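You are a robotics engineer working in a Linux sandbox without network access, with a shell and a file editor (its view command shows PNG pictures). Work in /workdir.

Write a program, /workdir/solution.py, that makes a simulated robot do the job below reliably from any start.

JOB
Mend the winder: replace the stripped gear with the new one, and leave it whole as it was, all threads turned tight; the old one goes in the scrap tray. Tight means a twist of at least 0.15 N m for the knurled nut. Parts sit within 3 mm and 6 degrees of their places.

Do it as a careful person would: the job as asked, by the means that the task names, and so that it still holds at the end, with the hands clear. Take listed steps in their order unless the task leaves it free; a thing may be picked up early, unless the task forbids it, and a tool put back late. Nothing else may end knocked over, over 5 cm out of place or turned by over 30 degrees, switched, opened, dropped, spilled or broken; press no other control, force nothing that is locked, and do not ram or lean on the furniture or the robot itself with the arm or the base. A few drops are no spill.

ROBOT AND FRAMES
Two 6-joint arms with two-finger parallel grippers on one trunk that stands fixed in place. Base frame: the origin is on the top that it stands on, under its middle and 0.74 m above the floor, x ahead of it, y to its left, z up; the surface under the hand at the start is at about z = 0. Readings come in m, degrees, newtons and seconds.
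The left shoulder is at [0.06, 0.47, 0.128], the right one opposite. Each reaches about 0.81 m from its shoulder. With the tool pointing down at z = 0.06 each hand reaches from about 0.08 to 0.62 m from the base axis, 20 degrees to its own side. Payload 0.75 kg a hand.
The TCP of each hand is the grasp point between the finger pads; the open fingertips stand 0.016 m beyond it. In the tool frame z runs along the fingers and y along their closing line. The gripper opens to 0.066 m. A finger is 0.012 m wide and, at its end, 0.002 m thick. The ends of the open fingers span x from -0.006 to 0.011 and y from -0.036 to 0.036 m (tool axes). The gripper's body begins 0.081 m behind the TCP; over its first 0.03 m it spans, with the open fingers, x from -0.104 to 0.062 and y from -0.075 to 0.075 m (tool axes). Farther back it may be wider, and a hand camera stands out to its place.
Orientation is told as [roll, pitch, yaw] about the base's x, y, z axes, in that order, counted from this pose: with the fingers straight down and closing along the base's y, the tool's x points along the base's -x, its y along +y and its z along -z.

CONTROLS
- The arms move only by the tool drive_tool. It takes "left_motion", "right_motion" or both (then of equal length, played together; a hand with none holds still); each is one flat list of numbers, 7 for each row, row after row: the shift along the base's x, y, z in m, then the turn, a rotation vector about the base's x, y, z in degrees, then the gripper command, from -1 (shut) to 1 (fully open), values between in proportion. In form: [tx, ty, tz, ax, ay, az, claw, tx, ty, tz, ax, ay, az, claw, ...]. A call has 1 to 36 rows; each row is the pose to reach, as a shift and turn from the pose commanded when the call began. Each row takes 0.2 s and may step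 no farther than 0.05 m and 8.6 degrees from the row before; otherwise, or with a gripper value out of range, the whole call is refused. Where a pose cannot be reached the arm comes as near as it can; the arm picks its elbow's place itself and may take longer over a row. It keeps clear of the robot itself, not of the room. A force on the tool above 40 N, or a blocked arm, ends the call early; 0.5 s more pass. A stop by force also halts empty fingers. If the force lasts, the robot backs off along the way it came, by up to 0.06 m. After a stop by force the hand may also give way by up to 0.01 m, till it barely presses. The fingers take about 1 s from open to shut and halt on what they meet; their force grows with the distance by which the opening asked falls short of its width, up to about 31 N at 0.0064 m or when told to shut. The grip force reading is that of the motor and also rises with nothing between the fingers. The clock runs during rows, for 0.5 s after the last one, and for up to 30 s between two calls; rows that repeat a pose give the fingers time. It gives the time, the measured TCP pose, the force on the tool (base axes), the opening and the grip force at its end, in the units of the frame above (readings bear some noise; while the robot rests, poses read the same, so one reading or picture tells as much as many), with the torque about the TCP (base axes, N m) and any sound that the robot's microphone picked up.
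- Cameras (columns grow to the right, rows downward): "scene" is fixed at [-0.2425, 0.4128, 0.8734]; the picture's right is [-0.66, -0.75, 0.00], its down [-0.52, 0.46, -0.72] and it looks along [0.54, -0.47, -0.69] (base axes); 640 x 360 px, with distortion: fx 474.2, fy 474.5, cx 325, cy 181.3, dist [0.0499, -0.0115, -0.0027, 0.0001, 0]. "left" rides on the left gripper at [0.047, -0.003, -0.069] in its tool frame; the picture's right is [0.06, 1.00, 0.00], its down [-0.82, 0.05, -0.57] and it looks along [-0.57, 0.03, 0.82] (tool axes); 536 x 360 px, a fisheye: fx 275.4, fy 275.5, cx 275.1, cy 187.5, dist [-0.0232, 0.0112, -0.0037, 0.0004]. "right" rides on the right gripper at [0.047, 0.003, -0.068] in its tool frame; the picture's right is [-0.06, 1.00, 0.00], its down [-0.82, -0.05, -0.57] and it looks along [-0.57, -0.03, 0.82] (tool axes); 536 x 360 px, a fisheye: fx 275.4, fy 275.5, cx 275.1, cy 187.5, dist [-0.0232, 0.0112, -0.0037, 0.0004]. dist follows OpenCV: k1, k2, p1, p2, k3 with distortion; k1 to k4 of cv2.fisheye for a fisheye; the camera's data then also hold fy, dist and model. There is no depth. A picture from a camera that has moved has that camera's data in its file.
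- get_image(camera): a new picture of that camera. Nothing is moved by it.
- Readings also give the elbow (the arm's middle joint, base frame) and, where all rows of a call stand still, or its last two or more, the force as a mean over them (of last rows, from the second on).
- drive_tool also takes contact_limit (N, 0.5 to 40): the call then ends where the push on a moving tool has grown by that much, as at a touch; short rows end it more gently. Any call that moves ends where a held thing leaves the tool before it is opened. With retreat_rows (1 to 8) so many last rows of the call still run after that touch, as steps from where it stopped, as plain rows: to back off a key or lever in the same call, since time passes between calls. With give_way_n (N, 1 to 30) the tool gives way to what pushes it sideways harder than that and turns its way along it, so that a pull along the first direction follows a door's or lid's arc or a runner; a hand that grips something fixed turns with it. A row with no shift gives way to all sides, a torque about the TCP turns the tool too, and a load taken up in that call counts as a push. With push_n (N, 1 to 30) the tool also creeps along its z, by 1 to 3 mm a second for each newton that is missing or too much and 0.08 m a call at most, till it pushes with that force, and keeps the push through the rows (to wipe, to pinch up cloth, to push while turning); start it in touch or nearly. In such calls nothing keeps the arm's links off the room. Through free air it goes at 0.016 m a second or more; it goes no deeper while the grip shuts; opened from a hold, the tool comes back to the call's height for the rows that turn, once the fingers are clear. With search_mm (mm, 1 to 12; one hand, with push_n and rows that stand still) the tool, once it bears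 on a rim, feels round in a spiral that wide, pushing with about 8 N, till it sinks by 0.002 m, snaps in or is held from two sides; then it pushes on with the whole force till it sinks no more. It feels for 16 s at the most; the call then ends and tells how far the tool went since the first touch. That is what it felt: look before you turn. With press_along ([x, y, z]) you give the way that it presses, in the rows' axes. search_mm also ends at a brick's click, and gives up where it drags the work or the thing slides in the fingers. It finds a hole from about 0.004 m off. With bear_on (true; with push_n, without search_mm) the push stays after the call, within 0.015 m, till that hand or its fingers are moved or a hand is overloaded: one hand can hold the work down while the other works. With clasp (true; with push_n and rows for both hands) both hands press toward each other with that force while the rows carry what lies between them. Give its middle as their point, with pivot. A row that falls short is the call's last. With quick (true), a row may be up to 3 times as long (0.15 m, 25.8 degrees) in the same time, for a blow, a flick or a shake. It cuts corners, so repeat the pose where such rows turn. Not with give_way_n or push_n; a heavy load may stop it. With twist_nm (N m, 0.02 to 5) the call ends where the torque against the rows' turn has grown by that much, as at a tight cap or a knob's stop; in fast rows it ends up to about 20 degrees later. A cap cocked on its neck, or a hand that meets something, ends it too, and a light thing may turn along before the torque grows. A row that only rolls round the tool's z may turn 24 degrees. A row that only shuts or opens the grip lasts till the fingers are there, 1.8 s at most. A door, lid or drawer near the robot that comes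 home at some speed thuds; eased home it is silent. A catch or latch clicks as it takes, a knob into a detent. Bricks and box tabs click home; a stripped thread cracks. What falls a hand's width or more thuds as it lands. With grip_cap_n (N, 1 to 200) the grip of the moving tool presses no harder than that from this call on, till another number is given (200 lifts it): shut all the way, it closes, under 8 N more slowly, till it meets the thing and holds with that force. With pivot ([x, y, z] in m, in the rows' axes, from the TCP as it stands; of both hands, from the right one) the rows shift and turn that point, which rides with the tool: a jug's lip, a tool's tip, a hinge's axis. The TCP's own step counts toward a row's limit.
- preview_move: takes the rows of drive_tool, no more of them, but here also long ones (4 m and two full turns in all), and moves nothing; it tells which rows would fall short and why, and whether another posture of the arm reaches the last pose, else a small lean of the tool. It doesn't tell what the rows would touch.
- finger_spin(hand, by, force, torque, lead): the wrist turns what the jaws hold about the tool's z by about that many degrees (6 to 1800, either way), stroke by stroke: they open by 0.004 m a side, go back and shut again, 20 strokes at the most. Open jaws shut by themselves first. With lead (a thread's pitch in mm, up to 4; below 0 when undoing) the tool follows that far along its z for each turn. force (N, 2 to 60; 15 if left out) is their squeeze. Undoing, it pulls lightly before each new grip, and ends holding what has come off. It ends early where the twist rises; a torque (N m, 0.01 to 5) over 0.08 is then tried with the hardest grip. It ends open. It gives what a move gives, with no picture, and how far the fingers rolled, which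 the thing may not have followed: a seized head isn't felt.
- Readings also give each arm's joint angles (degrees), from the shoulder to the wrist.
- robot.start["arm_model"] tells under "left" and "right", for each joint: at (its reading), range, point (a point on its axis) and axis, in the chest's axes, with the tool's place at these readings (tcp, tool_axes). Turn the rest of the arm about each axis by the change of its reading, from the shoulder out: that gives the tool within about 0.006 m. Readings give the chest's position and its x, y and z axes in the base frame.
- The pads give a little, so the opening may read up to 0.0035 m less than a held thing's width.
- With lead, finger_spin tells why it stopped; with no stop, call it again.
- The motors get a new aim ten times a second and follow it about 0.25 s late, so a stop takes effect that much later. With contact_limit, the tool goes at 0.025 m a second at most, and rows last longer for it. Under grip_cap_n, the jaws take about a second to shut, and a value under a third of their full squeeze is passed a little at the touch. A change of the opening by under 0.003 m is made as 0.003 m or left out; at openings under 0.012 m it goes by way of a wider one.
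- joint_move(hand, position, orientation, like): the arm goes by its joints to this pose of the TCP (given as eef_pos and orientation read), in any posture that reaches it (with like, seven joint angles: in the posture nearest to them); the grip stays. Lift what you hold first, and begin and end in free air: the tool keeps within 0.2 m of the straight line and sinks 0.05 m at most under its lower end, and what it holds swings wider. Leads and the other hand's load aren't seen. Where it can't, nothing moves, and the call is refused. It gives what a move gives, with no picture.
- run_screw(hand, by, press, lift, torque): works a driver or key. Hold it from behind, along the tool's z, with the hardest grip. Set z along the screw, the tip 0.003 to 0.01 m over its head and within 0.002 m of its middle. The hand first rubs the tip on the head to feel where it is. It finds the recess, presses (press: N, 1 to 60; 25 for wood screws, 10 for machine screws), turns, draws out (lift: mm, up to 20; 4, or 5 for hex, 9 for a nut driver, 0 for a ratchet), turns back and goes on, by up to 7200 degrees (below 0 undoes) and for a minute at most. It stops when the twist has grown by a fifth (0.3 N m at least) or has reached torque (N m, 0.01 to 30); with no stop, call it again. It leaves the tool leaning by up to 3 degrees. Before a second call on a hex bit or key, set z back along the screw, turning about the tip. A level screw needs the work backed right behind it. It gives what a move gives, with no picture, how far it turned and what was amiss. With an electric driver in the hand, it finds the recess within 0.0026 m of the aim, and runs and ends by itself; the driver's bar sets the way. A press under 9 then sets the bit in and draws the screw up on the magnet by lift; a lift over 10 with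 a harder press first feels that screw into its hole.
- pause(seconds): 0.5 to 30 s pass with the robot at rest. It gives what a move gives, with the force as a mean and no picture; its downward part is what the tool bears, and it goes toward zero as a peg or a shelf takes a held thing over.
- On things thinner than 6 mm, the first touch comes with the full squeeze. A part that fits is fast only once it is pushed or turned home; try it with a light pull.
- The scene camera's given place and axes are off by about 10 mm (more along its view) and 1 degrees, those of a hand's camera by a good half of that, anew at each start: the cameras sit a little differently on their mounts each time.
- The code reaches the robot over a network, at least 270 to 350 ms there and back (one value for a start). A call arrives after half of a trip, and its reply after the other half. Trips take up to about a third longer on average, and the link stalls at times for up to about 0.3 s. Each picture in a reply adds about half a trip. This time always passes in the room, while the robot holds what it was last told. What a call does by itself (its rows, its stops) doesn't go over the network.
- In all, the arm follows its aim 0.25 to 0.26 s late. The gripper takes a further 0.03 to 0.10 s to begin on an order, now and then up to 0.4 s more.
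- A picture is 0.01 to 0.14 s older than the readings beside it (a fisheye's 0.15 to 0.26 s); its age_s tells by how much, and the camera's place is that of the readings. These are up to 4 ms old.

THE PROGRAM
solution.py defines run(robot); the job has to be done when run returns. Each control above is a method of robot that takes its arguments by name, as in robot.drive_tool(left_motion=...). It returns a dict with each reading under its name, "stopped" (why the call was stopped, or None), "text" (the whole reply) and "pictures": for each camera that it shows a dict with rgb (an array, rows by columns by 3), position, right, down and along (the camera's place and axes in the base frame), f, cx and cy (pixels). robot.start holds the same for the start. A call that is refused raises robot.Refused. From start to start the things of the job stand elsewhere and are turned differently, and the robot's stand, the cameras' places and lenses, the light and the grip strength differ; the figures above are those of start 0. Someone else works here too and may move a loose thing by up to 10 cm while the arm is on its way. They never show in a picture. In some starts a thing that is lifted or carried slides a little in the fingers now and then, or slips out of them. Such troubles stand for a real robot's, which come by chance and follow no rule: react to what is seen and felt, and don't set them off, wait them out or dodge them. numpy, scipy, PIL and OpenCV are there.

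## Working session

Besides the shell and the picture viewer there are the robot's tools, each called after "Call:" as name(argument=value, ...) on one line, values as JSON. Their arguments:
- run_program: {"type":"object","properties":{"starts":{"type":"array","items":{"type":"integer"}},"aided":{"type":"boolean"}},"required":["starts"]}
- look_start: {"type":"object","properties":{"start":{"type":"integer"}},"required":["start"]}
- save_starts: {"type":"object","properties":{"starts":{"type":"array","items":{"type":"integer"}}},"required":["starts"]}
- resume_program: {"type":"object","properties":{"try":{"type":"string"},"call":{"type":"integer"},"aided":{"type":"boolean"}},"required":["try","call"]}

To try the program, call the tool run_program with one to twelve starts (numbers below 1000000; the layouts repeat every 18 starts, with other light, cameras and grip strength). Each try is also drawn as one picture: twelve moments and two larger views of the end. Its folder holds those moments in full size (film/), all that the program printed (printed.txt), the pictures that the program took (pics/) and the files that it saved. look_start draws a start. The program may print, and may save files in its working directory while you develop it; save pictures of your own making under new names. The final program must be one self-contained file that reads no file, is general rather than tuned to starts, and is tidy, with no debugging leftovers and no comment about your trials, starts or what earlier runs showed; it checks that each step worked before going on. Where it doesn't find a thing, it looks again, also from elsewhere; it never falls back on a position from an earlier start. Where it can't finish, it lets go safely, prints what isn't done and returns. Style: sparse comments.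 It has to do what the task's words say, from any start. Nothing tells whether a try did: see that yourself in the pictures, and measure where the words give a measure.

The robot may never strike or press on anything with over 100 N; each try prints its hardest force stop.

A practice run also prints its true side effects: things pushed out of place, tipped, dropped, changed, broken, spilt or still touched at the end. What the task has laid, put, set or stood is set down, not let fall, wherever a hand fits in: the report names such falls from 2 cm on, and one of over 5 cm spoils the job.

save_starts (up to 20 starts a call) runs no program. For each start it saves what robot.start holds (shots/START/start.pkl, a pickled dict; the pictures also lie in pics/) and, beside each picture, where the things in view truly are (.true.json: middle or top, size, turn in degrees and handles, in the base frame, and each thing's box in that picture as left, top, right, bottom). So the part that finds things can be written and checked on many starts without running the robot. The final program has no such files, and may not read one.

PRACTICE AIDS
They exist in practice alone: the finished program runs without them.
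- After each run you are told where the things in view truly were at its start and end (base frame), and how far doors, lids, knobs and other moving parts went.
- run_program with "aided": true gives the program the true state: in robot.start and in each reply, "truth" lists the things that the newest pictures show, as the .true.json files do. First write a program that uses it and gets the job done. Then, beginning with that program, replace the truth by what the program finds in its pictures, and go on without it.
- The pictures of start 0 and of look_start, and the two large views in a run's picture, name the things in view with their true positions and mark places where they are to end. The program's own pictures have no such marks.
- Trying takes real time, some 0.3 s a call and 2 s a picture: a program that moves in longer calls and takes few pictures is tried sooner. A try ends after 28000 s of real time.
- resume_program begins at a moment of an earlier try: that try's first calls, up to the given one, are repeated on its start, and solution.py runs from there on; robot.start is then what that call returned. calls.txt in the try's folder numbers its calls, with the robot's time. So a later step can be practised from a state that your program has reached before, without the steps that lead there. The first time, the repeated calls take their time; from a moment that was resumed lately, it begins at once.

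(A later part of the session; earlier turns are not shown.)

```bash
cd /workdir; cat src/b_vision.py
```

```text
# ---------------------------------------------------------------- pictures

TABLE, CREAM, WHITE, STEEL, GREY, SLATE, GREEN, BLUE, GOLD, ORANGE, WOOD, RED = range(12)
# Mean and spread of log(R/G), log(B/G) and log brightness, counted from the table top's.
PAINT = np.array([
    [0.00, 0.00, -0.10, 0.030, 0.035, 0.40],
    [0.05, -0.08, -0.10, 0.035, 0.040, 0.45],
    [0.00, 0.02, 0.05, 0.030, 0.040, 0.35],
    [0.00, 0.03, -0.30, 0.040, 0.050, 0.50],
    [0.01, 0.04, -1.00, 0.050, 0.060, 0.45],
    [-0.19, 0.11, -0.50, 0.070, 0.060, 0.40],
    [-0.60, 0.00, -0.70, 0.180, 0.090, 0.40],
    [-0.33, 0.45, -0.50, 0.120, 0.130, 0.40],
    [0.22, -0.68, -0.40, 0.120, 0.160, 0.50],
    [0.35, -0.73, -0.70, 0.080, 0.150, 0.45],
    [0.22, -0.35, -0.35, 0.060, 0.080, 0.35],
    [0.85, -0.05, -0.80, 0.220, 0.100, 0.40]], np.float32)
ACROSS = np.array([[0, 1], [-1, 0]])


def tone(rgb):
    level = np.log(np.maximum(rgb, 0) + 8)
    return np.stack([level[..., 0] - level[..., 1], level[..., 2] - level[..., 1], level.mean(-1)], -1)


def unclipped(rgb, white):
    """Burnt-out channels, guessed from the others as for a pale and slightly warm surface."""
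    tint = np.exp(np.insert(white[:2] + PAINT[CREAM, :2] / 2, 1, 0))
    return np.where(rgb > 251, np.maximum(rgb, (rgb / tint).max(-1, keepdims=True) * tint), rgb)


def sample(image, uv):
    uv = uv.astype(np.float32)
    return cv2.remap(image, uv[..., 0], uv[..., 1], cv2.INTER_CUBIC, borderMode=cv2.BORDER_REPLICATE)


class View:
    """A picture from a hand's fisheye camera."""

    def __init__(self, picture, white=None):
        self.rgb = (picture["rgb"] if white is None else unclipped(picture["rgb"], white)).astype(np.float32)
        self.f = np.array([picture["f"], picture["fy"]])
        self.centre = np.array([picture["cx"], picture["cy"]])
        self.lens = np.array(picture["dist"], float)
        u, _, vt = np.linalg.svd(np.array([picture["right"], picture["down"], picture["along"]]).T)
        self.told = pose(picture["position"], u @ vt)
        self.height, self.width = self.rgb.shape[:2]
        y, x = np.mgrid[:self.height, :self.width]
        self.free = (np.hypot(x - self.centre[0], y - self.centre[1]) < 1.04 * self.f[0]).astype(np.uint8)
        self.raw = tone(cv2.GaussianBlur(self.rgb, (0, 0), 1.0))
        self.white = white

    def table_tone(self, cam):
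        """The commonest light tone where the table should be in sight."""
        tones, seen = self.tones_at(cam, lattice((0.08, -0.45), (0.48, 0.45), 0.005))
        tones = tones[seen]
        tones = tones[tones[:, 2] > np.percentile(tones[:, 2], 80) - 0.35]
        white = np.median(tones, 0)
        for _ in range(4):
            off = np.linalg.norm(tones[:, :2] - white[:2], axis=1)
            white = np.median(tones[off <= max(0.035, np.percentile(off, 20))], 0)
        return white

    def misfit(self, colour, tones):
        return (((tones - self.white - PAINT[colour, ..., :3]) / PAINT[colour, ..., 3:]) ** 2).sum(-1)

    def project(self, P):
        r = np.maximum(np.hypot(P[:, 0], P[:, 1]), 1e-9)
        a = np.arctan2(r, P[:, 2])
        return self.centre + self.f * P[:, :2] * (a * self.bend(np.minimum(a, 1.5)) / r)[:, None]

    def bend(self, a):
        k, a2 = self.lens, a * a
        return 1 + a2 * (k[0] + a2 * (k[1] + a2 * (k[2] + a2 * k[3])))

    def rays(self, uv):
        m = (uv - self.centre) / self.f
        a = r = np.maximum(np.linalg.norm(m, axis=1), 1e-9)
        for _ in range(3):
            a = r / self.bend(np.minimum(a, 1.5))
        return np.c_[m * (np.sin(a) / r)[:, None], np.cos(a)]

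    def sees(self, uv):
        x, y = np.round(uv).astype(int).T
        inside = (x > 2) & (x < self.width - 3) & (y > 2) & (y < self.height - 3)
        return inside & (self.free[y.clip(0, self.height - 1), x.clip(0, self.width - 1)] > 0)

    def tones_at(self, cam, points, image=None):
        """The tones at a grid of points, and whether each is in the picture."""
        uv, shape = self.project(apply(inv(cam), points.reshape(-1, 3))), points.shape[:2]
        return sample(self.raw if image is None else image, uv.reshape(*shape, 2)), self.sees(uv).reshape(shape)

    def normals(self, P, ways):
        uv = self.project(P)
        return uv, unit(self.project(P + 1e-4 * ways) - uv) @ ACROSS

    def profiles(self, uv, normals, reach):
        """Along each normal: the places tried, the colours before and after, and the slope between."""
        s = np.arange(-reach - 3, reach + 3.1, 0.5)
        at = uv[:, None] + s[:, None] * normals[:, None]
        rgb = sum(sample(self.rgb, at + k * (normals @ ACROSS)[:, None]) for k in (-1.2, 0, 1.2)) / 3
        cut = [rgb[:, k:k + len(s) - 12] for k in range(13)]
        before, after = sum(cut[:4]) / 4, sum(cut[9:]) / 4
        slope = ((cut[7] + cut[8] - cut[4] - cut[5]) * unit(after - before)).sum(-1) / 3
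        return s[6:-6], before, after, slope


def best_step(s, slope, score):
    """The best scoring peak of each slope, to a fraction of a pixel."""
    peak = np.zeros(slope.shape, bool)
    peak[:, 1:-1] = (slope[:, 1:-1] >= slope[:, :-2]) & (slope[:, 1:-1] > slope[:, 2:])
    score = score * peak
    i, k = np.arange(len(slope)), score.argmax(1).clip(1, len(s) - 2)
    a, b, c = slope[i, k - 1], slope[i, k], slope[i, k + 1]
    return s[k] + (0.25 * (a - c) / np.minimum(a - 2 * b + c, -1e-6)).clip(-0.5, 0.5), score[i, k]


def cast(cam, rays, scene):
    """What each ray meets first: its distance, its colour and whether it faces up."""
    rays = rays @ cam[:3, :3].T
    depth = np.where(rays[:, 2] < -1e-6, -(cam[2, 3] + 2 * MM) / np.minimum(rays[:, 2], -1e-6), 9.0)
    colour, top = np.full(len(rays), TABLE), np.ones(len(rays), bool)
    for T, solids in scene:
        eye, ways = apply(inv(T), cam[:3, 3]), rays @ T[:3, :3]
        for solid in solids:
            middle, radius = solid.bounds()
            along = ways @ (middle - eye)
            k = np.flatnonzero(along ** 2 > (middle - eye) @ (middle - eye) - radius ** 2)
            t, cap = solid.hit(eye, ways[k])
            near = t < depth[k]
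            k = k[near]
            depth[k], colour[k], top[k] = t[near], solid.colour, cap[near] & (abs(T[2, 2]) > 0.7)
    return depth, colour, top


class Edges:
    """Points on the edges of a scene that a camera should see, and where the picture has them."""

    def __init__(self, view, cam, scene, wanted, reach):
        rows = [np.zeros((0, 14))]
        for i in wanted:
            M = inv(cam) @ scene[i][0]
            eye = inv(M)[:3, 3]
            for j, solid in enumerate(scene[i][1]):
                if solid.edges:
                    spots, ways = solid.outline(eye, 3 * MM)
                    P = solid.point(spots)
                    rows.append(np.c_[np.tile([i, j], (len(P), 1)), spots, P, apply(M, P), ways @ M[:3, :3].T])
        rows = np.vstack(rows)
        uv, n = view.normals(rows[:, 8:11], rows[:, 11:])
        keep = view.sees(uv + 3 * n) & view.sees(uv - 3 * n)
        rows, uv, n = rows[keep], uv[keep], n[keep]
        wide = max(3.5, 0.7 * reach)
        probes = uv[:, None] + np.array([-wide, -0.6, 0, 0.6, wide])[:, None] * n[:, None]
        depth, colour, top = (a.reshape(-1, 5) for a in cast(cam, view.rays(probes.reshape(-1, 2)), scene))
        even = (top[:, 0] == top[:, 1]) & (top[:, 3] == top[:, 4])
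        vivid = colour[:, [1, 3]].max(1) > STEEL
        keep = ((depth[:, 2] > np.linalg.norm(rows[:, 8:11], axis=1) - 0.7 * MM)
                & (colour[:, 0] == colour[:, 1]) & (colour[:, 3] == colour[:, 4])
                & np.where(colour[:, 1] != colour[:, 3], vivid | even, even & (top[:, 1] != top[:, 3])))
        self.owner, self.point, self.uv, self.normal = rows[keep, 0].astype(int), rows[keep, 5:8], uv[keep], n[keep]
        self.faint = colour[keep, 1] == colour[keep, 3]
        self.aim, self.found = self.uv, np.zeros(len(self.uv), bool)
        if keep.any():
            self.seek(view, colour[keep][:, [1, 3]], top[keep][:, [1, 3]].astype(float), reach)

    def seek(self, view, colour, top, reach):
        s, before, after, slope = view.profiles(self.uv, self.normal, reach)
        before, after = tone(before), tone(after)
        a, b = PAINT[colour[:, 0]], PAINT[colour[:, 1]]
        change = b[:, :3] - a[:, :3]
        change[:, 2] += 0.4 * (top[:, 1] - top[:, 0])
        weight = change / (a[:, 3:] ** 2 + b[:, 3:] ** 2)
        weight /= (weight * change).sum(1, keepdims=True)
        step = ((after - before) * weight[:, None]).sum(-1)
        miss = view.misfit(colour[:, :1], before) + view.misfit(colour[:, 1:], after)
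        score = np.minimum(step, 1.2) * np.exp(-miss / 40 - 0.3 * (s / reach) ** 2) * (slope > 3) * slope / (abs(slope) + 6)
        shift, score = best_step(s, slope, score)
        self.aim, self.found = self.uv + shift[:, None] * self.normal, score > 0.15

    def offsets(self, view, cam, poses):
        M = (inv(cam) @ np.array(poses))[self.owner]
        P = (M[:, :3, :3] @ self.point[:, :, None])[:, :, 0] + M[:, :3, 3]
        return ((view.project(P) - self.aim) * self.normal).sum(1)


def robust_step(residual, x, information, scale, use, noise=1.0):
    """One Gauss-Newton step with outliers weighted down and a prior around zero."""
    r0 = residual(x)[use]
    J = np.array([(residual(x + 1e-5 * e)[use] - r0) / 1e-5 for e in np.eye(len(x))]).T
    step = np.zeros(len(x))
    for _ in range(6):
        w = 1 / (1 + ((r0 + J @ step) / scale) ** 2) / noise ** 2
        H = (J.T * w) @ J + information
        step = -np.linalg.solve(H, (J.T * w) @ r0 + information @ x)
    return x + step, H


def tooth_phase(view, cam, T, cog, scene, play):
    """For a gear near the pose T: its pose with a gap on its x axis, and how clear its teeth are."""
    face = UP * cog.z1 * (apply(inv(T), cam[:3, 3])[2] > 0)
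    a = np.arange(8 * cog.teeth) * 2 * np.pi / (8 * cog.teeth)
    ring = np.c_[np.cos(a), np.sin(a), 0 * a]
    near = apply(inv(cam) @ T, face + ring * cog.r0)
    clear = cast(cam, unit(near), scene)[0] > np.linalg.norm(near, axis=1) - 6 * MM
    shifts = lattice((-play, -play), (play, play), 0.4 * MM).reshape(-1, 3)
    rim, seen = view.tones_at(cam, apply(T, face + shifts[:, None] + ring * (cog.r0 + 2 * MM)))
    inner, _ = view.tones_at(cam, apply(T, face + shifts[:, None] + ring * (cog.r0 - 1.7 * MM)))
    gaps, use = np.minimum(np.linalg.norm(rim - inner, axis=-1), 0.35), clear & seen
    wave = ((gaps - ndimage.uniform_filter1d(gaps, 8, mode="wrap")) * use) @ np.exp(1j * cog.teeth * a)
    k = np.abs(wave).argmax()
    return T @ flat(*shifts[k], np.angle(wave[k]) / cog.teeth), abs(wave[k]) / max(use[k].sum(), len(a) / 3)


def toothed_discs(light, cell, cog):
    """The cells of a top view that lie within a ring of the cog's teeth."""
    n = int(1.2 * cog.tip / cell)
    x, y = np.mgrid[-n:n + 1, -n:n + 1] * cell
    ring = np.exp(1j * cog.teeth * np.arctan2(y, x) - (np.hypot(x, y) / MM - cog.teeth) ** 2 / 4)
    fine = ((light - cv2.blur(light, (5, 5))) / 0.05).clip(-1, 1)
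    match = np.hypot(cv2.filter2D(fine, -1, ring.real), cv2.filter2D(fine, -1, ring.imag)) / np.abs(ring).sum()
    middles = (match > 0.19) & (match == ndimage.maximum_filter(match, n))
    return middles.any() & (ndimage.distance_transform_edt(~middles) * cell < cog.tip)


class Search:
    """A patch of the table as a picture shows it, in which a thing is sought by its colours and shape."""

    def __init__(self, view, cam, others, thing, centre, span, likely=None):
        self.cam, self.others, self.thing = cam, others, thing
        cloud = np.vstack([apply(T, solid.cloud()) for T, solids in thing for solid in solids])
        self.middle = (cloud.min(0) + cloud.max(0)) / 2
        self.radius = np.linalg.norm(cloud - self.middle, axis=1).max()
        self.cell = max(self.radius / 24, 1.2 * norm(cam[:3, 3] - centre) / view.f[0])
        self.half, self.play = int(1.7 * self.radius / self.cell) + 3, int(0.4 * self.radius / self.cell) + 1
        self.border = self.half + self.play
        span += self.border * self.cell
        self.grid = lattice((-span, -span), (span, span), self.cell) + centre
        self.rays = unit(apply(inv(cam), self.grid))
        tones, self.seen = view.tones_at(cam, self.grid)
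        if likely:
            self.seen &= likely(self.grid)
        behind = np.full(self.seen.shape, TABLE)
        self.depth, behind[self.seen], _ = cast(cam, self.rays[self.seen], others)
        rival = np.minimum(view.misfit(behind, tones), 12)
        self.odds = {c: (((rival - view.misfit(c, tones)) / 6).clip(-1, 1) * self.seen).astype(np.float32)
                     for c in {solid.colour for _, solids in thing for solid in solids}}
        for cog in (solid for solid in thing[0][1] if isinstance(solid, Cog)):
            odds = self.odds[cog.colour]
            odds[toothed_discs(tones[..., 2], self.cell, cog) & self.seen & (odds > -0.7)] = 1
        self.alike = np.maximum(np.max(list(self.odds.values()), 0), 0)

    def window(self, image, at, half):
        return image[at[0] - half:at[0] + half + 1, at[1] - half:at[1] + half + 1] if half else image

    def draw(self, T, rays):
        return cast(self.cam, rays, [(T @ M, solids) for M, solids in self.thing])

    def scores(self, at, rest, yaw, half):
        """Draw the thing lying one way at a cell; gives its pose, its area, and how it fits when shifted about."""
        eye, ray = self.cam[:3, 3], self.rays[tuple(at)]
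        way, T = self.cam[:3, :3] @ ray, flat(yaw=yaw) @ rest
        ground = max(0, eye[2] + way[2] * cast(self.cam, ray[None], self.others)[0][0])
        ground *= ground < 0.052 and self.radius < 0.07
        middle = apply(T, self.middle)
        T = shifted(T, eye + way * (middle[2] + ground - eye[2]) / way[2] - middle)
        rays = self.window(self.rays, at, self.half)
        colour = self.draw(T, rays.reshape(-1, 3))[1].reshape(rays.shape[:2])
        inside = colour != TABLE
        halo = ndimage.binary_dilation(inside, iterations=max(2, self.half // 8)) & ~inside
        pairs = [(odds if half else odds.clip(-0.1, 1), colour == c) for c, odds in self.odds.items()]
        pairs.append((-self.alike, halo if half else 0.5 * halo))
        return T, inside, sum(cv2.matchTemplate(self.window(odds, at, half), mask.astype(np.float32), cv2.TM_CCORR)
                              for odds, mask in pairs)

    def match(self, at, rest, yaw):
        """The score, cell, yaw, pose and share of fitting area at the best place near a cell."""
        at = at.clip(self.border, len(self.grid) - self.border - 1)
        T, inside, score = self.scores(at, rest, yaw, self.border)
        step = np.array(np.unravel_index(score.argmax(), score.shape)) - self.play
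        area = max((inside & self.window(self.seen, at + step, self.half)).sum(), 0.6 * inside.sum(), 1)
        return score.max(), at + step, yaw, shifted(T, np.r_[step * self.cell, 0]), score.max() / area

    def best(self, rest, yaws):
        """The pose that fits best for the thing lying one way at about one of the yaws, and how well it fits."""
        found, middle = [], np.array(self.seen.shape) // 2
        maps = np.array([self.scores(middle, rest, yaw, 0)[2] for yaw in yaws])
        top = maps.max(0)
        peaks = np.argwhere((top == ndimage.maximum_filter(top, self.half)) & (top > 0.3 * max(top.max(), 1)))
        for i, j in sorted(peaks, key=lambda at: -top[tuple(at)])[:4]:
            near = np.unique((maps[:, i, j].argmax() + np.array([0, -1, 1, 6, 12, 18])) % len(yaws))
            trial = max((self.match(np.array([i, j]) + self.half, rest, yaw) for yaw in yaws[near]), key=lambda t: t[0])
            for turns in ((0, -10, -5, 5, 10), (0, -2.5, 2.5)) if len(yaws) > 1 else [(0,)]:
                trial = max((self.match(trial[1], rest, trial[2] + d * DEG) for d in turns), key=lambda t: t[0])
            found.append(trial)
        return max(found, key=lambda t: t[0] * np.clip(t[4], 0, 1))[3:] if found else (None, 0)

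    def evidence(self, T):
        """How much of the patch the thing explains at a pose, and how far the cells that it covers agree."""
        depth, colour, _ = self.draw(T, self.rays[self.seen])
        odds = np.concatenate([odds[self.seen][(colour == c) & (depth < self.depth + 2 * MM)] for c, odds in self.odds.items()])
        return odds.sum(), odds.sum() / (np.abs(odds).sum() + 5)


# ---------------------------------------------------------------- fingers

def finger_corners(gap, side):
    """One finger's outline from its far root over the tip to its near shoulder, in the tool frame."""
    corners = np.array([[-12.9, 0, -41.6], [-3.1, 0, 16], [6.9, 0, 16], [6.9, 1.5, 16], [16.4, 11.5, -21.6]]) * MM
    return (corners + [0, gap / 2, 0]) * [1, side, 1]


def finger_edges(gap):
    points, ways = [], []
    for side in (1, -1):
        c = finger_corners(gap, side)
        for a, b, t in ((0, 1, np.linspace(0.2, 0.96, 25)), (1, 2, np.linspace(0.2, 0.8, 10)),
                        (3, 4, np.linspace(0.06, 0.7, 20))):
            points.append(c[a] + t[:, None] * (c[b] - c[a]))
            ways.append(np.tile(-side * unit(c[b] - c[a]), (len(t), 1)))
    return np.vstack(points), np.vstack(ways)


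def hide_fingers(view, mount, gap):
    hidden = np.zeros_like(view.free)
    for side in (1, -1):
        c = finger_corners(gap, side)
        shoulder, out = c[3] + 0.7 * (c[4] - c[3]), np.array([0, 0.15 * side, 0])
        root = c[0] + 0.5 * (c[0] - c[1])
        ring = np.array([root, c[1], c[2], c[3], shoulder, shoulder + out, root + out, root])
        P = np.vstack([np.linspace(a, b, 12) for a, b in zip(ring, ring[1:])])
        cv2.fillPoly(hidden, [np.round(view.project(apply(inv(mount), P))).astype(np.int32)], 1)
    view.free[cv2.dilate(hidden, np.ones((5, 5), np.uint8)) > 0] = 0


def find_mount(view, told, gap):
    """The camera's true place on the hand, from the fingers in its picture; None if they are unclear."""
    points, ways = finger_edges(gap)

    def outline(x):
        M = inv(nudged(told, x))
        return view.normals(apply(M, points), ways @ M[:3, :3].T)

    def contrast(x):
        uv, n = outline(x)
        inside, outside = sample(view.raw[..., 2], np.array([uv - 4 * n, uv + 4 * n]))
        return (outside - inside).clip(-1, 1).sum()

    grid = np.mgrid[-18:18.1:1.5, -18:18.1:1.5, -35:35.1:5].reshape(3, -1).T * MM
    x = max((np.r_[told[:3, :3] @ g, 0, 0, 0] for g in grid), key=contrast)
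    information = np.diag(1 / np.array([6 * MM] * 3 + [0.6 * DEG] * 3) ** 2)
    for reach in (12, 8, 5, 3, 2, 2):
        uv, n = outline(x)
        s, before, after, slope = view.profiles(uv, n, reach)
        shift, score = best_step(s, slope, slope * (after.sum(-1) > before.sum(-1)) / (before.mean(-1) + 10))
        aim, use = uv + shift[:, None] * n, (score > 0.2) & view.sees(uv)
        x, _ = robust_step(lambda y: ((outline(y)[0] - aim) * n).sum(1), x, information, 0.2 * reach, use, 0.5)
    good = use & (np.abs(((outline(x)[0] - aim) * n).sum(1)) < 0.8)
    tips = np.r_[25:35, 80:90]
    return nudged(told, x) if good.mean() > 0.75 and good[tips].mean() > 0.7 else None
```

```bash
cd /workdir; cat src/d_arm.py src/h_run.py src/dev.py
```

```text
# ---------------------------------------------------------------- arms

JOINTS = [0, 1, 3, 4, 5, 6]
LOWEST, HIGHEST = np.array([[-170, -100, 15, -100, 20, -168], [170, 68, 175, 100, 120, 168]]) * DEG
OPEN = 0.066


def read_pose(reply, side):
    R = Rotation.from_euler("xyz", reply[side + "_orientation"], degrees=True).as_matrix()
    return pose(reply[side + "_eef_pos"], R @ TOOL_DOWN)


def hand_cloud(opening):
    """Points on the fingers (their tips first), the camera and the gripper's body, in the tool frame."""
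    y = min(opening, OPEN) / MM / 2
    levels = (((-6, 8), 1, 16), ((-7, 12), 6, -3), ((-10, 17), 12, -22), ((-12, 22), 26, -34), ((-13, 25), 40, -45))
    points = [(x, side * (y + out), z) for xs, out, z in levels for x in xs for side in (-1, 1)]
    points += [(x, y, -55) for x in (30, 65) for y in (-18, 18)]
    points += [(x, y, -81) for x in range(-100, 61, 32) for y in (-60, -20, 20, 60)]
    points += [(x, y, z) for x in (-60, 60) for y in (-50, 50) for z in (-130, -200)]
    return np.array(points) * MM


class Arm:
    """One arm. Its joints read q and truly stand at q + bias; they are told aim, and sag and stick short of it."""

    def __init__(self, robot, side):
        self.robot, self.side = robot, side
        start = robot.start
        model, chest = start["arm_model"][side], np.array(start["chest position"])
        self.signs = np.r_[np.ones(5), np.sign(np.dot(model["axis"][6], model["tool_axes"][2]))]
        self.zero = np.array(model["at"])[JOINTS] * DEG * self.signs
        self.points = np.array(model["point"])[JOINTS] + chest
        self.axes = unit(np.array(model["axis"])[JOINTS]) * self.signs[:, None]
        u, _, vt = np.linalg.svd(np.array(model["tool_axes"]).T)
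        self.tool = pose(model["tcp"] + chest, u @ vt)
        self.shoulder = self.points[1]
        self.length = norm(self.points[2] - self.points[1]) + norm(self.points[4] - self.points[2])
        self.wrist = norm(self.tool[:3, 3] - self.points[4])
        self.bias, self.snapped = np.zeros(6), False
        self.take(start)
        self.reckon()
        self.mount = inv(read_pose(start, side)) @ View(start["pictures"][side]).told
        self.seen_at, self.opening, self.white = self.q, self.gap, None
        self.rest = hand_pose((0.3, 0.95 * self.shoulder[1], 0.28), 0)

    # ------------------------------------------------------------ geometry

    def chain(self, q):
        T, points, axes = np.eye(4), [], []
        for p, a, angle in zip(self.points, self.axes, q - self.zero):
            points.append(apply(T, p))
            axes.append(T[:3, :3] @ a)
            R = turn(a * angle)
            T = T @ pose(p - R @ p, R)
        return T @ self.tool, np.array(points), np.array(axes)

    def forward(self, q):
        return self.chain(q)[0]

    def jacobian(self, q):
        T, points, axes = self.chain(q)
        return T, np.vstack([np.cross(axes, T[:3, 3] - points).T, axes.T])

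    def solve(self, goal, q):
        for _ in range(25):
            T, J = self.jacobian(q)
            step = np.linalg.solve(J.T @ J + 2e-5 * np.eye(6), J.T @ gap_between(goal, T))
            q = q + step * min(1, 0.3 / max(norm(step), 1e-9))
            if norm(step) < 1e-4:
                break
        return q

    @property
    def hand(self):
        return self.forward(self.q + self.bias)

    def wrist_at(self, T):
        return T[:3, 3] - self.wrist * T[:3, 2]

    def spare_reach(self, T):
        return self.length - norm(self.wrist_at(T) - self.shoulder)

    def bearing(self, p):
        return np.arctan2(p[..., 1] - self.shoulder[1], p[..., 0] - self.shoulder[0])

    def roll_at(self, T):
        return wrap(self.bearing(T[:3, 3]) - hand_yaw(T))

    def can_reach(self, T):
        if self.spare_reach(T) < 3 * MM:
            return False
        q = self.solve(T, np.array([self.bearing(self.wrist_at(T)), 0.3, 1.5, 0, 1.3, self.roll_at(T)]))
        return is_near(self.forward(q), T, MM, DEG) and (q > LOWEST).all() and (q < HIGHEST).all()

    def within_reach(self, T, margin=4 * MM):
        out = self.wrist_at(T) - self.shoulder
        most = np.sqrt((self.length - margin) ** 2 - out[2] ** 2)
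        return shifted(T, out * LEVEL * min(0, most / norm(out[:2]) - 1))

    def leaning(self, T, margin=7 * MM):
        """The pose, with the fingers tipped outward by up to 4 degrees if it takes that to reach it."""
        hinge = flat(*apply(T, PAD), self.bearing(T[:3, 3]))
        lean = np.clip((margin - self.spare_reach(T)) / (0.9 * self.wrist), 0, 4 * DEG)
        return hinge @ pitched(-lean) @ inv(hinge) @ T

    def between(self, start, goal, pace):
        """Even steps from pose to pose, turning the way that keeps the wrist's roll in its range."""
        sweep = wrap(self.bearing(goal[:3, 3]) - self.bearing(start[:3, 3])) - self.roll_at(goal) + self.roll_at(start)
        shift, yaw, lean = goal[:3, 3] - start[:3, 3], hand_yaw(start), lean_of(start)
        tip = lean_of(goal) - lean
        n = int(np.ceil(max(norm(shift) / pace, norm(tip + UP * sweep) / (7.2 * DEG), 1e-6)))
        return [nudged(hand_pose(start[:3, 3] + t * shift, yaw + t * sweep), np.r_[ORIGIN, lean + t * tip])
                for t in np.linspace(0, 1, n + 1)]

    def by_wrist(self, goal, point, level=0.0):
        """The goal, tipped a little about a point of the hand so that the stiff big joints need not turn back."""
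        pivot, wrist = apply(goal, point), self.wrist_at(self.hand)
        stem = self.wrist_at(goal) - pivot
        if norm((wrist - pivot - stem) * LEVEL) > 3.5 * MM or norm(lean_of(goal)) > 10 * DEG:
            return goal
        new = (wrist - pivot) * LEVEL
        new[2] = np.sqrt(stem @ stem - new @ new)
        R = turn(np.cross(unit(stem), unit(new)))
        rise = wrist[2] - pivot[2] - new[2]
        return pose(pivot + R @ (goal[:3, 3] - pivot) + UP * rise * (abs(rise) < level), R @ goal[:3, :3])

    # ------------------------------------------------------------ soft joints

    def give(self, q):
        """How far each joint sags under the arm's weight, and how far it trails its command while it moves."""
        T, points, axes = self.chain(q)
        levers, hand = np.cross(axes, UP), T[:3, 3] - points[4]
        upper, fore = (points[2] - points[1]) @ levers[1], (points[4] - points[2]) @ levers[1]
        load = fore + 0.74 * upper + 0.13 * hand @ levers[1]
        sag = [0, 0.45 - 3.47 * load, -0.18 - 1.46 * (fore + 0.64 * hand @ levers[1]), *(-2.4 * levers[3:5] @ hand), 0]
        return np.array(sag) * DEG, np.array([0.2, 2.05 * load - 0.12, 0.44, 0.08, 0.05, 0.35]) * DEG

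    def take(self, reply):
        """Note a reply's readings; the pose is read more finely than the joints, so it refines them."""
        side, self.stopped = self.side, reply.get("stopped")
        if "out of reach" in reply.get("text", ""):
            self.stopped = self.stopped or f"the {side} hand fell short"
        q = np.array(reply[side + "_joint angles"])[JOINTS] * DEG * self.signs
        T, J = self.jacobian(q)
        w = 1 / np.array([0.1 * MM] * 3 + [0.06 * DEG] * 3) ** 2
        error = gap_between(read_pose(reply, side), T)
        self.q = q + np.linalg.solve((J.T * w) @ J + np.eye(6) / (0.08 * DEG) ** 2, (J.T * w) @ error)
        self.gap = reply[side + "_finger_gap"]
        self.borne = reply.get(side + "_mean force", reply[side + "_wrist_force"])[2]
        self.snapped |= "snap" in str(reply.get("heard"))

    def reckon(self):
        """Guess where the command lies after a call that set it by itself."""
        self.aim, self.unsure = self.q + self.give(self.q)[0], np.diag(slack(4, 6, 0.8, 0.8) ** 2)
        self.command = self.forward(self.aim)

    def learn(self, start, path):
        """After a move through free air, what the hand missed its goal by tells where the command really lies."""
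        moved = np.abs(np.diff([start, *path[:-1], self.q], axis=0)).sum(0)
        T, J = self.jacobian(self.q)
        self.unsure = self.unsure + (J * (0.003 * moved) ** 2) @ J.T
        error = gap_between(T, self.forward(path[-1]))
        if (np.abs(error) > 2 * np.sqrt(np.diag(self.unsure)) + slack(8, 10, 3, 4)).any():
            self.unsure = self.unsure + np.diag((error / 2) ** 2)
            raise Setback(f"the {self.side} hand was held up on its way")
        sticking = np.where(moved > np.array([0.3, 0.3, 0.3, -1, -1, 0.3]) * DEG, 0.22 * DEG, 2 * DEG)
        gain = self.unsure @ np.linalg.inv(self.unsure + (J * sticking ** 2) @ J.T + np.diag(slack(0.5, 0.5, 0.1, 0.1) ** 2))
        self.command, self.unsure = nudged(self.command, gain @ error), self.unsure - gain @ self.unsure
        self.aim = self.solve(self.command, self.aim)

    # ------------------------------------------------------------ moves

    def drive(self, rows, **options):
        """rows: shifts and turns from the present command, each with an opening. False if a twist ended it."""
        motion = [round(float(v), 5) for d, gap in rows for v in (*d[:3], *d[3:] / DEG, 2 * min(gap, OPEN) / OPEN - 1)]
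        try:
            self.take(self.robot.drive_tool(**{self.side + "_motion": motion}, **options))
        except self.robot.Refused as why:
            self.stopped, options = str(why), {}
        self.opening, self.command = rows[-1][1], nudged(self.command, rows[-1][0])
        if self.stopped:
            self.reckon()
            if "twist_nm" not in options:
                raise Setback(self.stopped)
        return not self.stopped

    def send(self, aims, opening=None, **options):
        """Drive through joint commands, a row for each or more where one would be too long."""
        opening, poses = self.opening if opening is None else opening, [self.command]
        for aim in aims:
            last = poses[-1]
            d = gap_between(self.forward(aim), last)
            n = int(np.ceil(max(norm(d[:3]) / 0.048, norm(d[3:]) / (8.4 * DEG), 1e-6)))
            poses += [nudged(last, d * k / n) for k in range(1, n + 1)]
        self.aim = aims[-1]
        while len(poses) > 1:
            steps = [gap_between(T, self.command) for T in poses[1:37]]
            n = next((k for k, d in enumerate(steps) if norm(d[3:]) > 170 * DEG), len(steps))
            self.drive([(d, opening) for d in steps[:n]], **options)
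            poses = poses[n:]

    def move(self, *goals, pace=0.03, free=True, **options):
        """Along straight lines through the goals, each joint told ahead by its sag and friction; free: it touches nothing."""
        path, T, start = [self.q], self.hand, self.q
        for goal in goals:
            d = gap_between(goal, T)
            n = int(np.ceil(max(norm(d[:3]) / pace, norm(d[3:]) / (7.5 * DEG), 1e-6)))
            for k in range(1, n + 1):
                path.append(self.solve(self.within_reach(nudged(T, d * k / n), MM), path[-1] + self.bias) - self.bias)
            T = goal
        q, way, aims = start, np.zeros(6), []
        for step in path[1:]:
            sag, friction = self.give(step)
            going = np.abs(step - q) > 0.04 * DEG
            way, q = np.where(going, np.sign(step - q), way), np.where(going, step, q)
            aims.append(q + sag + way * friction)
        self.send(aims + aims[-1:] * 2 + ([q + sag] if free else []), **options)
        if free:
            self.learn(start, path[1:])

    def rise(self, height, pace=0.02, free=False):
        self.move(self.within_reach(self.leaning(raised(self.hand, height), 3 * MM), 2 * MM), pace=pace, free=free)

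    def glide(self, goal, point=ORIGIN, pace=0.008, **options):
        self.move(self.by_wrist(goal, point), pace=pace, **options)

    def align(self, goal, point, close=1.2 * MM, free=True):
        """Edge a point of the hand up to a nearby goal unless it is as close as it can be set; gives how far off it was."""
        miss, twist = apply(goal, point) - apply(self.hand, point), gap_between(goal, self.hand)[3:]
        if norm(miss) > 15 * MM or norm(twist) > 12 * DEG:
            raise Setback("the work has shifted")
        if norm(miss[:2]) > close or abs(miss[2]) > 2 * MM or norm(twist) > 1.8 * DEG:
            self.move(self.by_wrist(goal, point, 1.5 * MM), pace=0.008, free=free)
        return norm(miss * [1, 1, 0.5])

    def jaws(self, opening):
        self.send([self.aim], opening)

    def relax(self):
        self.send([self.q + self.give(self.q)[0]] * 2)

    def roll(self, *steps, **options):
        """Steps about and along the wrist's own axis: each a reading for its roll, an opening and a depth."""
        axis, rows, last = self.command[:3, 2], [], self.aim[5]
        for angle, opening, depth in steps:
            n = max(1, int(np.ceil(abs(angle - last) / (23 * DEG))))
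            rows += [(np.r_[axis * depth, axis * (a - self.aim[5])], opening) for a in np.linspace(last, angle, n + 1)[1:]]
            last = angle
        done = self.drive(rows, **options)
        if done:
            self.aim = self.solve(self.command, np.r_[self.aim[:5], last])
        return done

    def spin(self, torque):
        """Screw down what lies between the fingers; True if the twist reached the torque."""
        try:
            self.take(self.robot.finger_spin(hand=self.side, by=720, force=20, torque=torque, lead=1))
        except self.robot.Refused as why:
            raise Setback(str(why)) from None
        self.reckon()
        self.opening = self.gap
        return "rose to the torque" in str(self.stopped)


def run(robot):
    job = Job(robot)
    steps = job.steps()
    for k, (_, step) in enumerate(steps):
        try:
            job.carry_out(step)
        except Trouble as why:
            job.give_up()
            print(f"Stopped: {why}. Not done: " + "; ".join(name for name, _ in steps[k:]) + ".")
            return
    print("The winder is mended.")


# ---------------------------------------------------------------- DEV ONLY
import pickle, os, time, sys, traceback, functools
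np.set_printoptions(linewidth=200, suppress=True, precision=1)
U = np.array([MM] * 3 + [DEG] * 3)
DEV = dict(out=None, depth=0, robot=None, draw=True)
def say(*a):
    r = DEV['robot']
    if DEV['out']: print('%4d %5.0f ' % (r.n, r.clock) + '  ' * DEV['depth'], *a, file=DEV['out'], flush=True)
class Spy:
    def __init__(s, robot):
        s.r = robot; s.start = robot.start; s.Refused = robot.Refused; s.n = 0; s.log = []; s.clock = robot.start.get('clock', 0)
        s.truth = robot.start.get('truth'); s.winder = None; s.moves = []
    def __getattr__(s, name):
        f = getattr(s.r, name)
        def call(**k):
            try: r = f(**k)
            except s.Refused as e:
                say('REFUSED', name, e); raise
            s.n += 1
            s.truth = r.get('truth', s.truth); s.clock = r.get('clock', s.clock)
            s.log.append((s.n, name, k, {a: b for a, b in r.items() if a != 'pictures'}))
            extra = [l for l in r['text'].split('\n') if not l.startswith(('left_', 'right_', 'chest', 'clock', 'taken', 'left joints', 'right joints', 'stops so far'))]
            if extra or r.get('stopped'): say('!!', name, {a: b for a, b in k.items() if 'motion' not in a}, extra, r.get('stopped') or '')
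            return r
        return call
def draw_sight(view, edges, name):
    sc = 2
    im = cv2.resize(view.rgb.clip(0, 255).astype(np.uint8)[..., ::-1], None, fx=sc, fy=sc, interpolation=cv2.INTER_CUBIC).copy()
    cs, _ = cv2.findContours(cv2.resize(view.free, None, fx=sc, fy=sc), cv2.RETR_LIST, cv2.CHAIN_APPROX_SIMPLE); cv2.drawContours(im, cs, -1, (160, 80, 0))
    for e in edges:
        for p, a, o in zip(e.uv, e.aim, e.found):
            cv2.circle(im, tuple(np.round((p + .5) * sc - .5).astype(int)), 1, (255, 0, 255) if not o else (0, 255, 0) if norm(a - p) < 1 else (0, 0, 255), -1)
    cv2.imwrite(name, im, [cv2.IMWRITE_JPEG_QUALITY, 88])
class Keep(pickle.Pickler):
    def reducer_override(s, o):
        if isinstance(o, (View, Edges)): return (int, ())
        return NotImplemented
    def persistent_id(s, o): return 'robot' if isinstance(o, Spy) else None
def register():
    import types
    m = sys.modules.setdefault('sol', types.ModuleType('sol'))
    for n, c in list(globals().items()):
        if isinstance(c, type) and c.__module__ in ('<run_path>', '__main__', 'sol', 'solution'):
            c.__module__ = 'sol'; setattr(m, n, c)
def save(obj, name):
    register()
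    with open(name, 'wb') as f: Keep(f).dump(obj)
def load(name, robot):
    class Un(pickle.Unpickler):
        def persistent_load(s, p): return robot
        def find_class(s, m, n): return globals()[n] if m == 'sol' else super().find_class(m, n)
    with open(name, 'rb') as f: return Un(f).load()
TRUE = {'winder': 'yarn winder', 'cone': 'winding cone', 'crank': 'winder crank', 'cone nut': 'knurled nut', 'crank nut': 'knurled nut', 'cover': 'gear cover',
        'old gear': 'stripped gear', 'new gear': 'new gear', 'scrap tray': 'scrap tray', 'spares tray': 'blue spares tray'}
def vs_truth(w, part, truth=None):
    r = DEV['robot']; truth = truth or r.truth
    if not truth or part.T is None or w.winder.T is None: return ''
    for t in truth:
        if t['name'] == 'yarn winder' and r: r.winder = t
    tw = r.winder if r else next((t for t in truth if t['name'] == 'yarn winder'), None)
    c = apply(w.where(part), (part.cloud.min(0) + part.cloud.max(0)) / 2)
    ts = [t for t in truth if t['name'] == TRUE[part.name] and 'yaw' in t]
    if not ts or not tw: return '(no truth)'
    t = min(ts, key=lambda t: norm(np.array(t['centre']) - c))
    W = flat(*tw['centre'][:2], 0, tw['yaw'] * DEG)
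    if part is w.winder: return 'abs err %s yaw %.1f true %s %.0f' % ((c - t['centre'])[:2] / MM, wrap(yaw_of(part.T) - t['yaw'] * DEG) / DEG, np.array(t['centre'][:2]) / MM, t['yaw'])
    a, b = apply(inv(w.winder.T), c), apply(inv(W), t['centre'])
    per = part.period or (2 * np.pi / 22 if 'gear' in part.name else 2 * np.pi)
    return 'true %s yaw %.0f tilt %s | err %s yaw %.1f tilt %.1f' % (b / MM, wrap((t['yaw'] - tw['yaw']) * DEG) / DEG, t['tilt'], (a - b) / MM,
        wrap(yaw_of(w.where(part)) - yaw_of(w.winder.T) - (t['yaw'] - tw['yaw']) * DEG, per) / DEG, tilt_of(w.where(part)) / DEG)
def brief(v):
    if isinstance(v, Part): return v.name
    if isinstance(v, Arm): return v.side
    if isinstance(v, np.ndarray): return '%s/%.0f' % (v[:3, 3] / MM, yaw_of(v) / DEG if v[2, 2] > 0 else hand_yaw(v) / DEG) if v.shape == (4, 4) else ''
    if isinstance(v, (set, list, tuple)): return '[' + ','.join(map(brief, v)) + ']'
    if isinstance(v, float): return '%.4g' % v
    if isinstance(v, (str, int, bool, np.bool_)) or v is None: return str(v)
    return ''
def state(a):
    return 'hand %s lean %.1f j7 %.0f Fz %.1f gap %.1f' % (brief(a.hand), 180 - tilt_of(a.hand) / DEG, a.q[5] / DEG, a.borne, a.gap / MM)
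def trace(cls, name, after=None, enter=True):
    f = getattr(cls, name)
    @functools.wraps(f)
    def g(self, *a, **k):
        head = name + ' ' + ' '.join(filter(None, map(brief, a)))
        if enter: say(head)
        DEV['depth'] += 1
        try: r = f(self, *a, **k)
        except Trouble as e:
            say('RAISED in', name, e); raise
        finally: DEV['depth'] -= 1
        if after: say(('' if enter else head), '->', brief(r), after(self, r, *a, **k))
        return r
    setattr(cls, name, g)
FITS = []
def after_look(w, r, arm, view, *parts, **k):
    fits, FITS[:] = list(FITS), []
    if not fits: return ''
    if DEV['draw']: draw_sight(view, [e for e, _, ok in fits if ok] or [fits[0][0]], 's%04d.jpg' % DEV['robot'].n)
    text = ' / '.join(' '.join('%s %.2f' % (p.name, s) for p, s in shares.items() if p in parts or p is w.winder or p.parent is arm or s < .5) for _, shares, ok in fits if ok or shares is fits[0][1])
    text += ' (%d)' % len(fits) * (len(fits) > 2)
    return text + ''.join('\n' + ' ' * 22 + p.name + ': ' + vs_truth(w, p) for p in (parts or [w.winder]) if vs_truth(w, p))
def after_picture(w, r, arm):
    save(w, 'c%04d.pkl' % DEV['robot'].n); return state(arm)
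def watch_fits():
    init, fit = Edges.__init__, World.fit
    def e_init(s, *a): init(s, *a); DEV['edges'] = s
    def w_fit(w, *a):
        shares, adopt = fit(w, *a)
        if sys._getframe(1).f_code.co_name == 'trial': return shares, adopt
        entry = [DEV['edges'], shares, False]; FITS.append(entry)
        def mark(): entry[2] = True; adopt()
        return shares, mark
    Edges.__init__, World.fit = e_init, w_fit
    f = globals()['tooth_phase']
    def tp(view, cam, T, *a):
        r = f(view, cam, T, *a); say('teeth %.3f' % r[1], (inv(T) @ r[0])[:2, 3] / MM, '%.1f' % (yaw_of(inv(T) @ r[0]) / DEG)); return r
    globals()['tooth_phase'] = tp
    trace(World, 'look', after_look, False)
    trace(World, 'search', lambda w, r, arm, view, part, *a, **k: vs_truth(w, part))
    trace(World, 'trial', lambda w, r, arm, view, part: vs_truth(w, part).split('|')[-1], False)
    trace(Search, 'evidence', lambda s, r, *a: '%.0f %.2f' % r, False)
def watch():
    for n in 'take park discard put_on press_home undo tighten find free_hands give_up survey withdraw'.split(): trace(Job, n)
    watch_fits()
    trace(World, 'picture', after_picture, False)
    trace(Job, 'travel', lambda w, r, arm, *a, **k: state(arm), False)
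    trace(Job, 'lower', lambda w, r, arm, *a, **k: state(arm), False)
    trace(Job, 'set_round', lambda w, r, arm, nut: 'out %d' % nut.strokes_out, False)
    trace(Planner, 'choose_spot', lambda w, r, *a, **k: '' if r[1] is None else 'tilt %.0f' % (tilt_of(r[1]) / DEG), False)
    trace(Planner, 'choose_grip', lambda w, r, part, goal: 'lean %.0f' % (norm(lean_of(r[2])) / DEG), False)
    trace(Arm, 'align', lambda a, r, goal, point, *x, **k: 'miss %s' % ((apply(goal, point) - apply(a.hand, point)) / MM), False)
    trace(Arm, 'jaws', lambda a, r, *x: state(a), False)
    trace(Arm, 'spin', lambda a, r, *x: state(a), False)
    learn = Arm.learn
    def a_learn(a, start, path):
        DEV['robot'].moves.append((DEV['robot'].n, a.side, start, np.array(path), a.q, a.unsure.copy())); learn(a, start, path)
    Arm.learn = a_learn
plain_run, plain_steps, plain_carry = run, Job.steps, Job.carry_out
FIRST, LAST, RESUME, SCENE = 0, 99, None, None
def dev_steps(job):
    steps = SCENE(job, plain_steps(job)) if SCENE else plain_steps(job)
    job.names = {id(step): (k, name) for k, (name, step) in enumerate(steps)}
    return steps[FIRST:LAST + 1]
def dev_carry(job, step):
    k, name = job.names.get(id(step), (99, '?')); say('=====', k, name); save(job, 'step%02d.pkl' % k); plain_carry(job, step)
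def start_number(robot):
    import glob
    for f in glob.glob('/workdir/shots/*/start.pkl'):
        s = pickle.load(open(f, 'rb'))
        if np.allclose(s['pictures']['scene']['position'], robot.start['pictures']['scene']['position'], atol=1e-4): return int(f.split('/')[-2])
def run(robot):
    global Job
    robot = DEV['robot'] = Spy(robot); DEV['out'] = open('dev.txt', 'w'); watch(); Job.steps, Job.carry_out = dev_steps, dev_carry
    real, t0 = Job, time.process_time()
    try:
        if RESUME:
            job = load(RESUME, robot)
            Job = lambda robot: job
        plain_run(robot)
    except Exception:
        say(traceback.format_exc()); print(traceback.format_exc()[-400:])
    finally:
        Job = real; say('END cpu %.0f' % (time.process_time() - t0)); save(robot.log, 'log.pkl'); save(robot.moves, 'moves.pkl')
```

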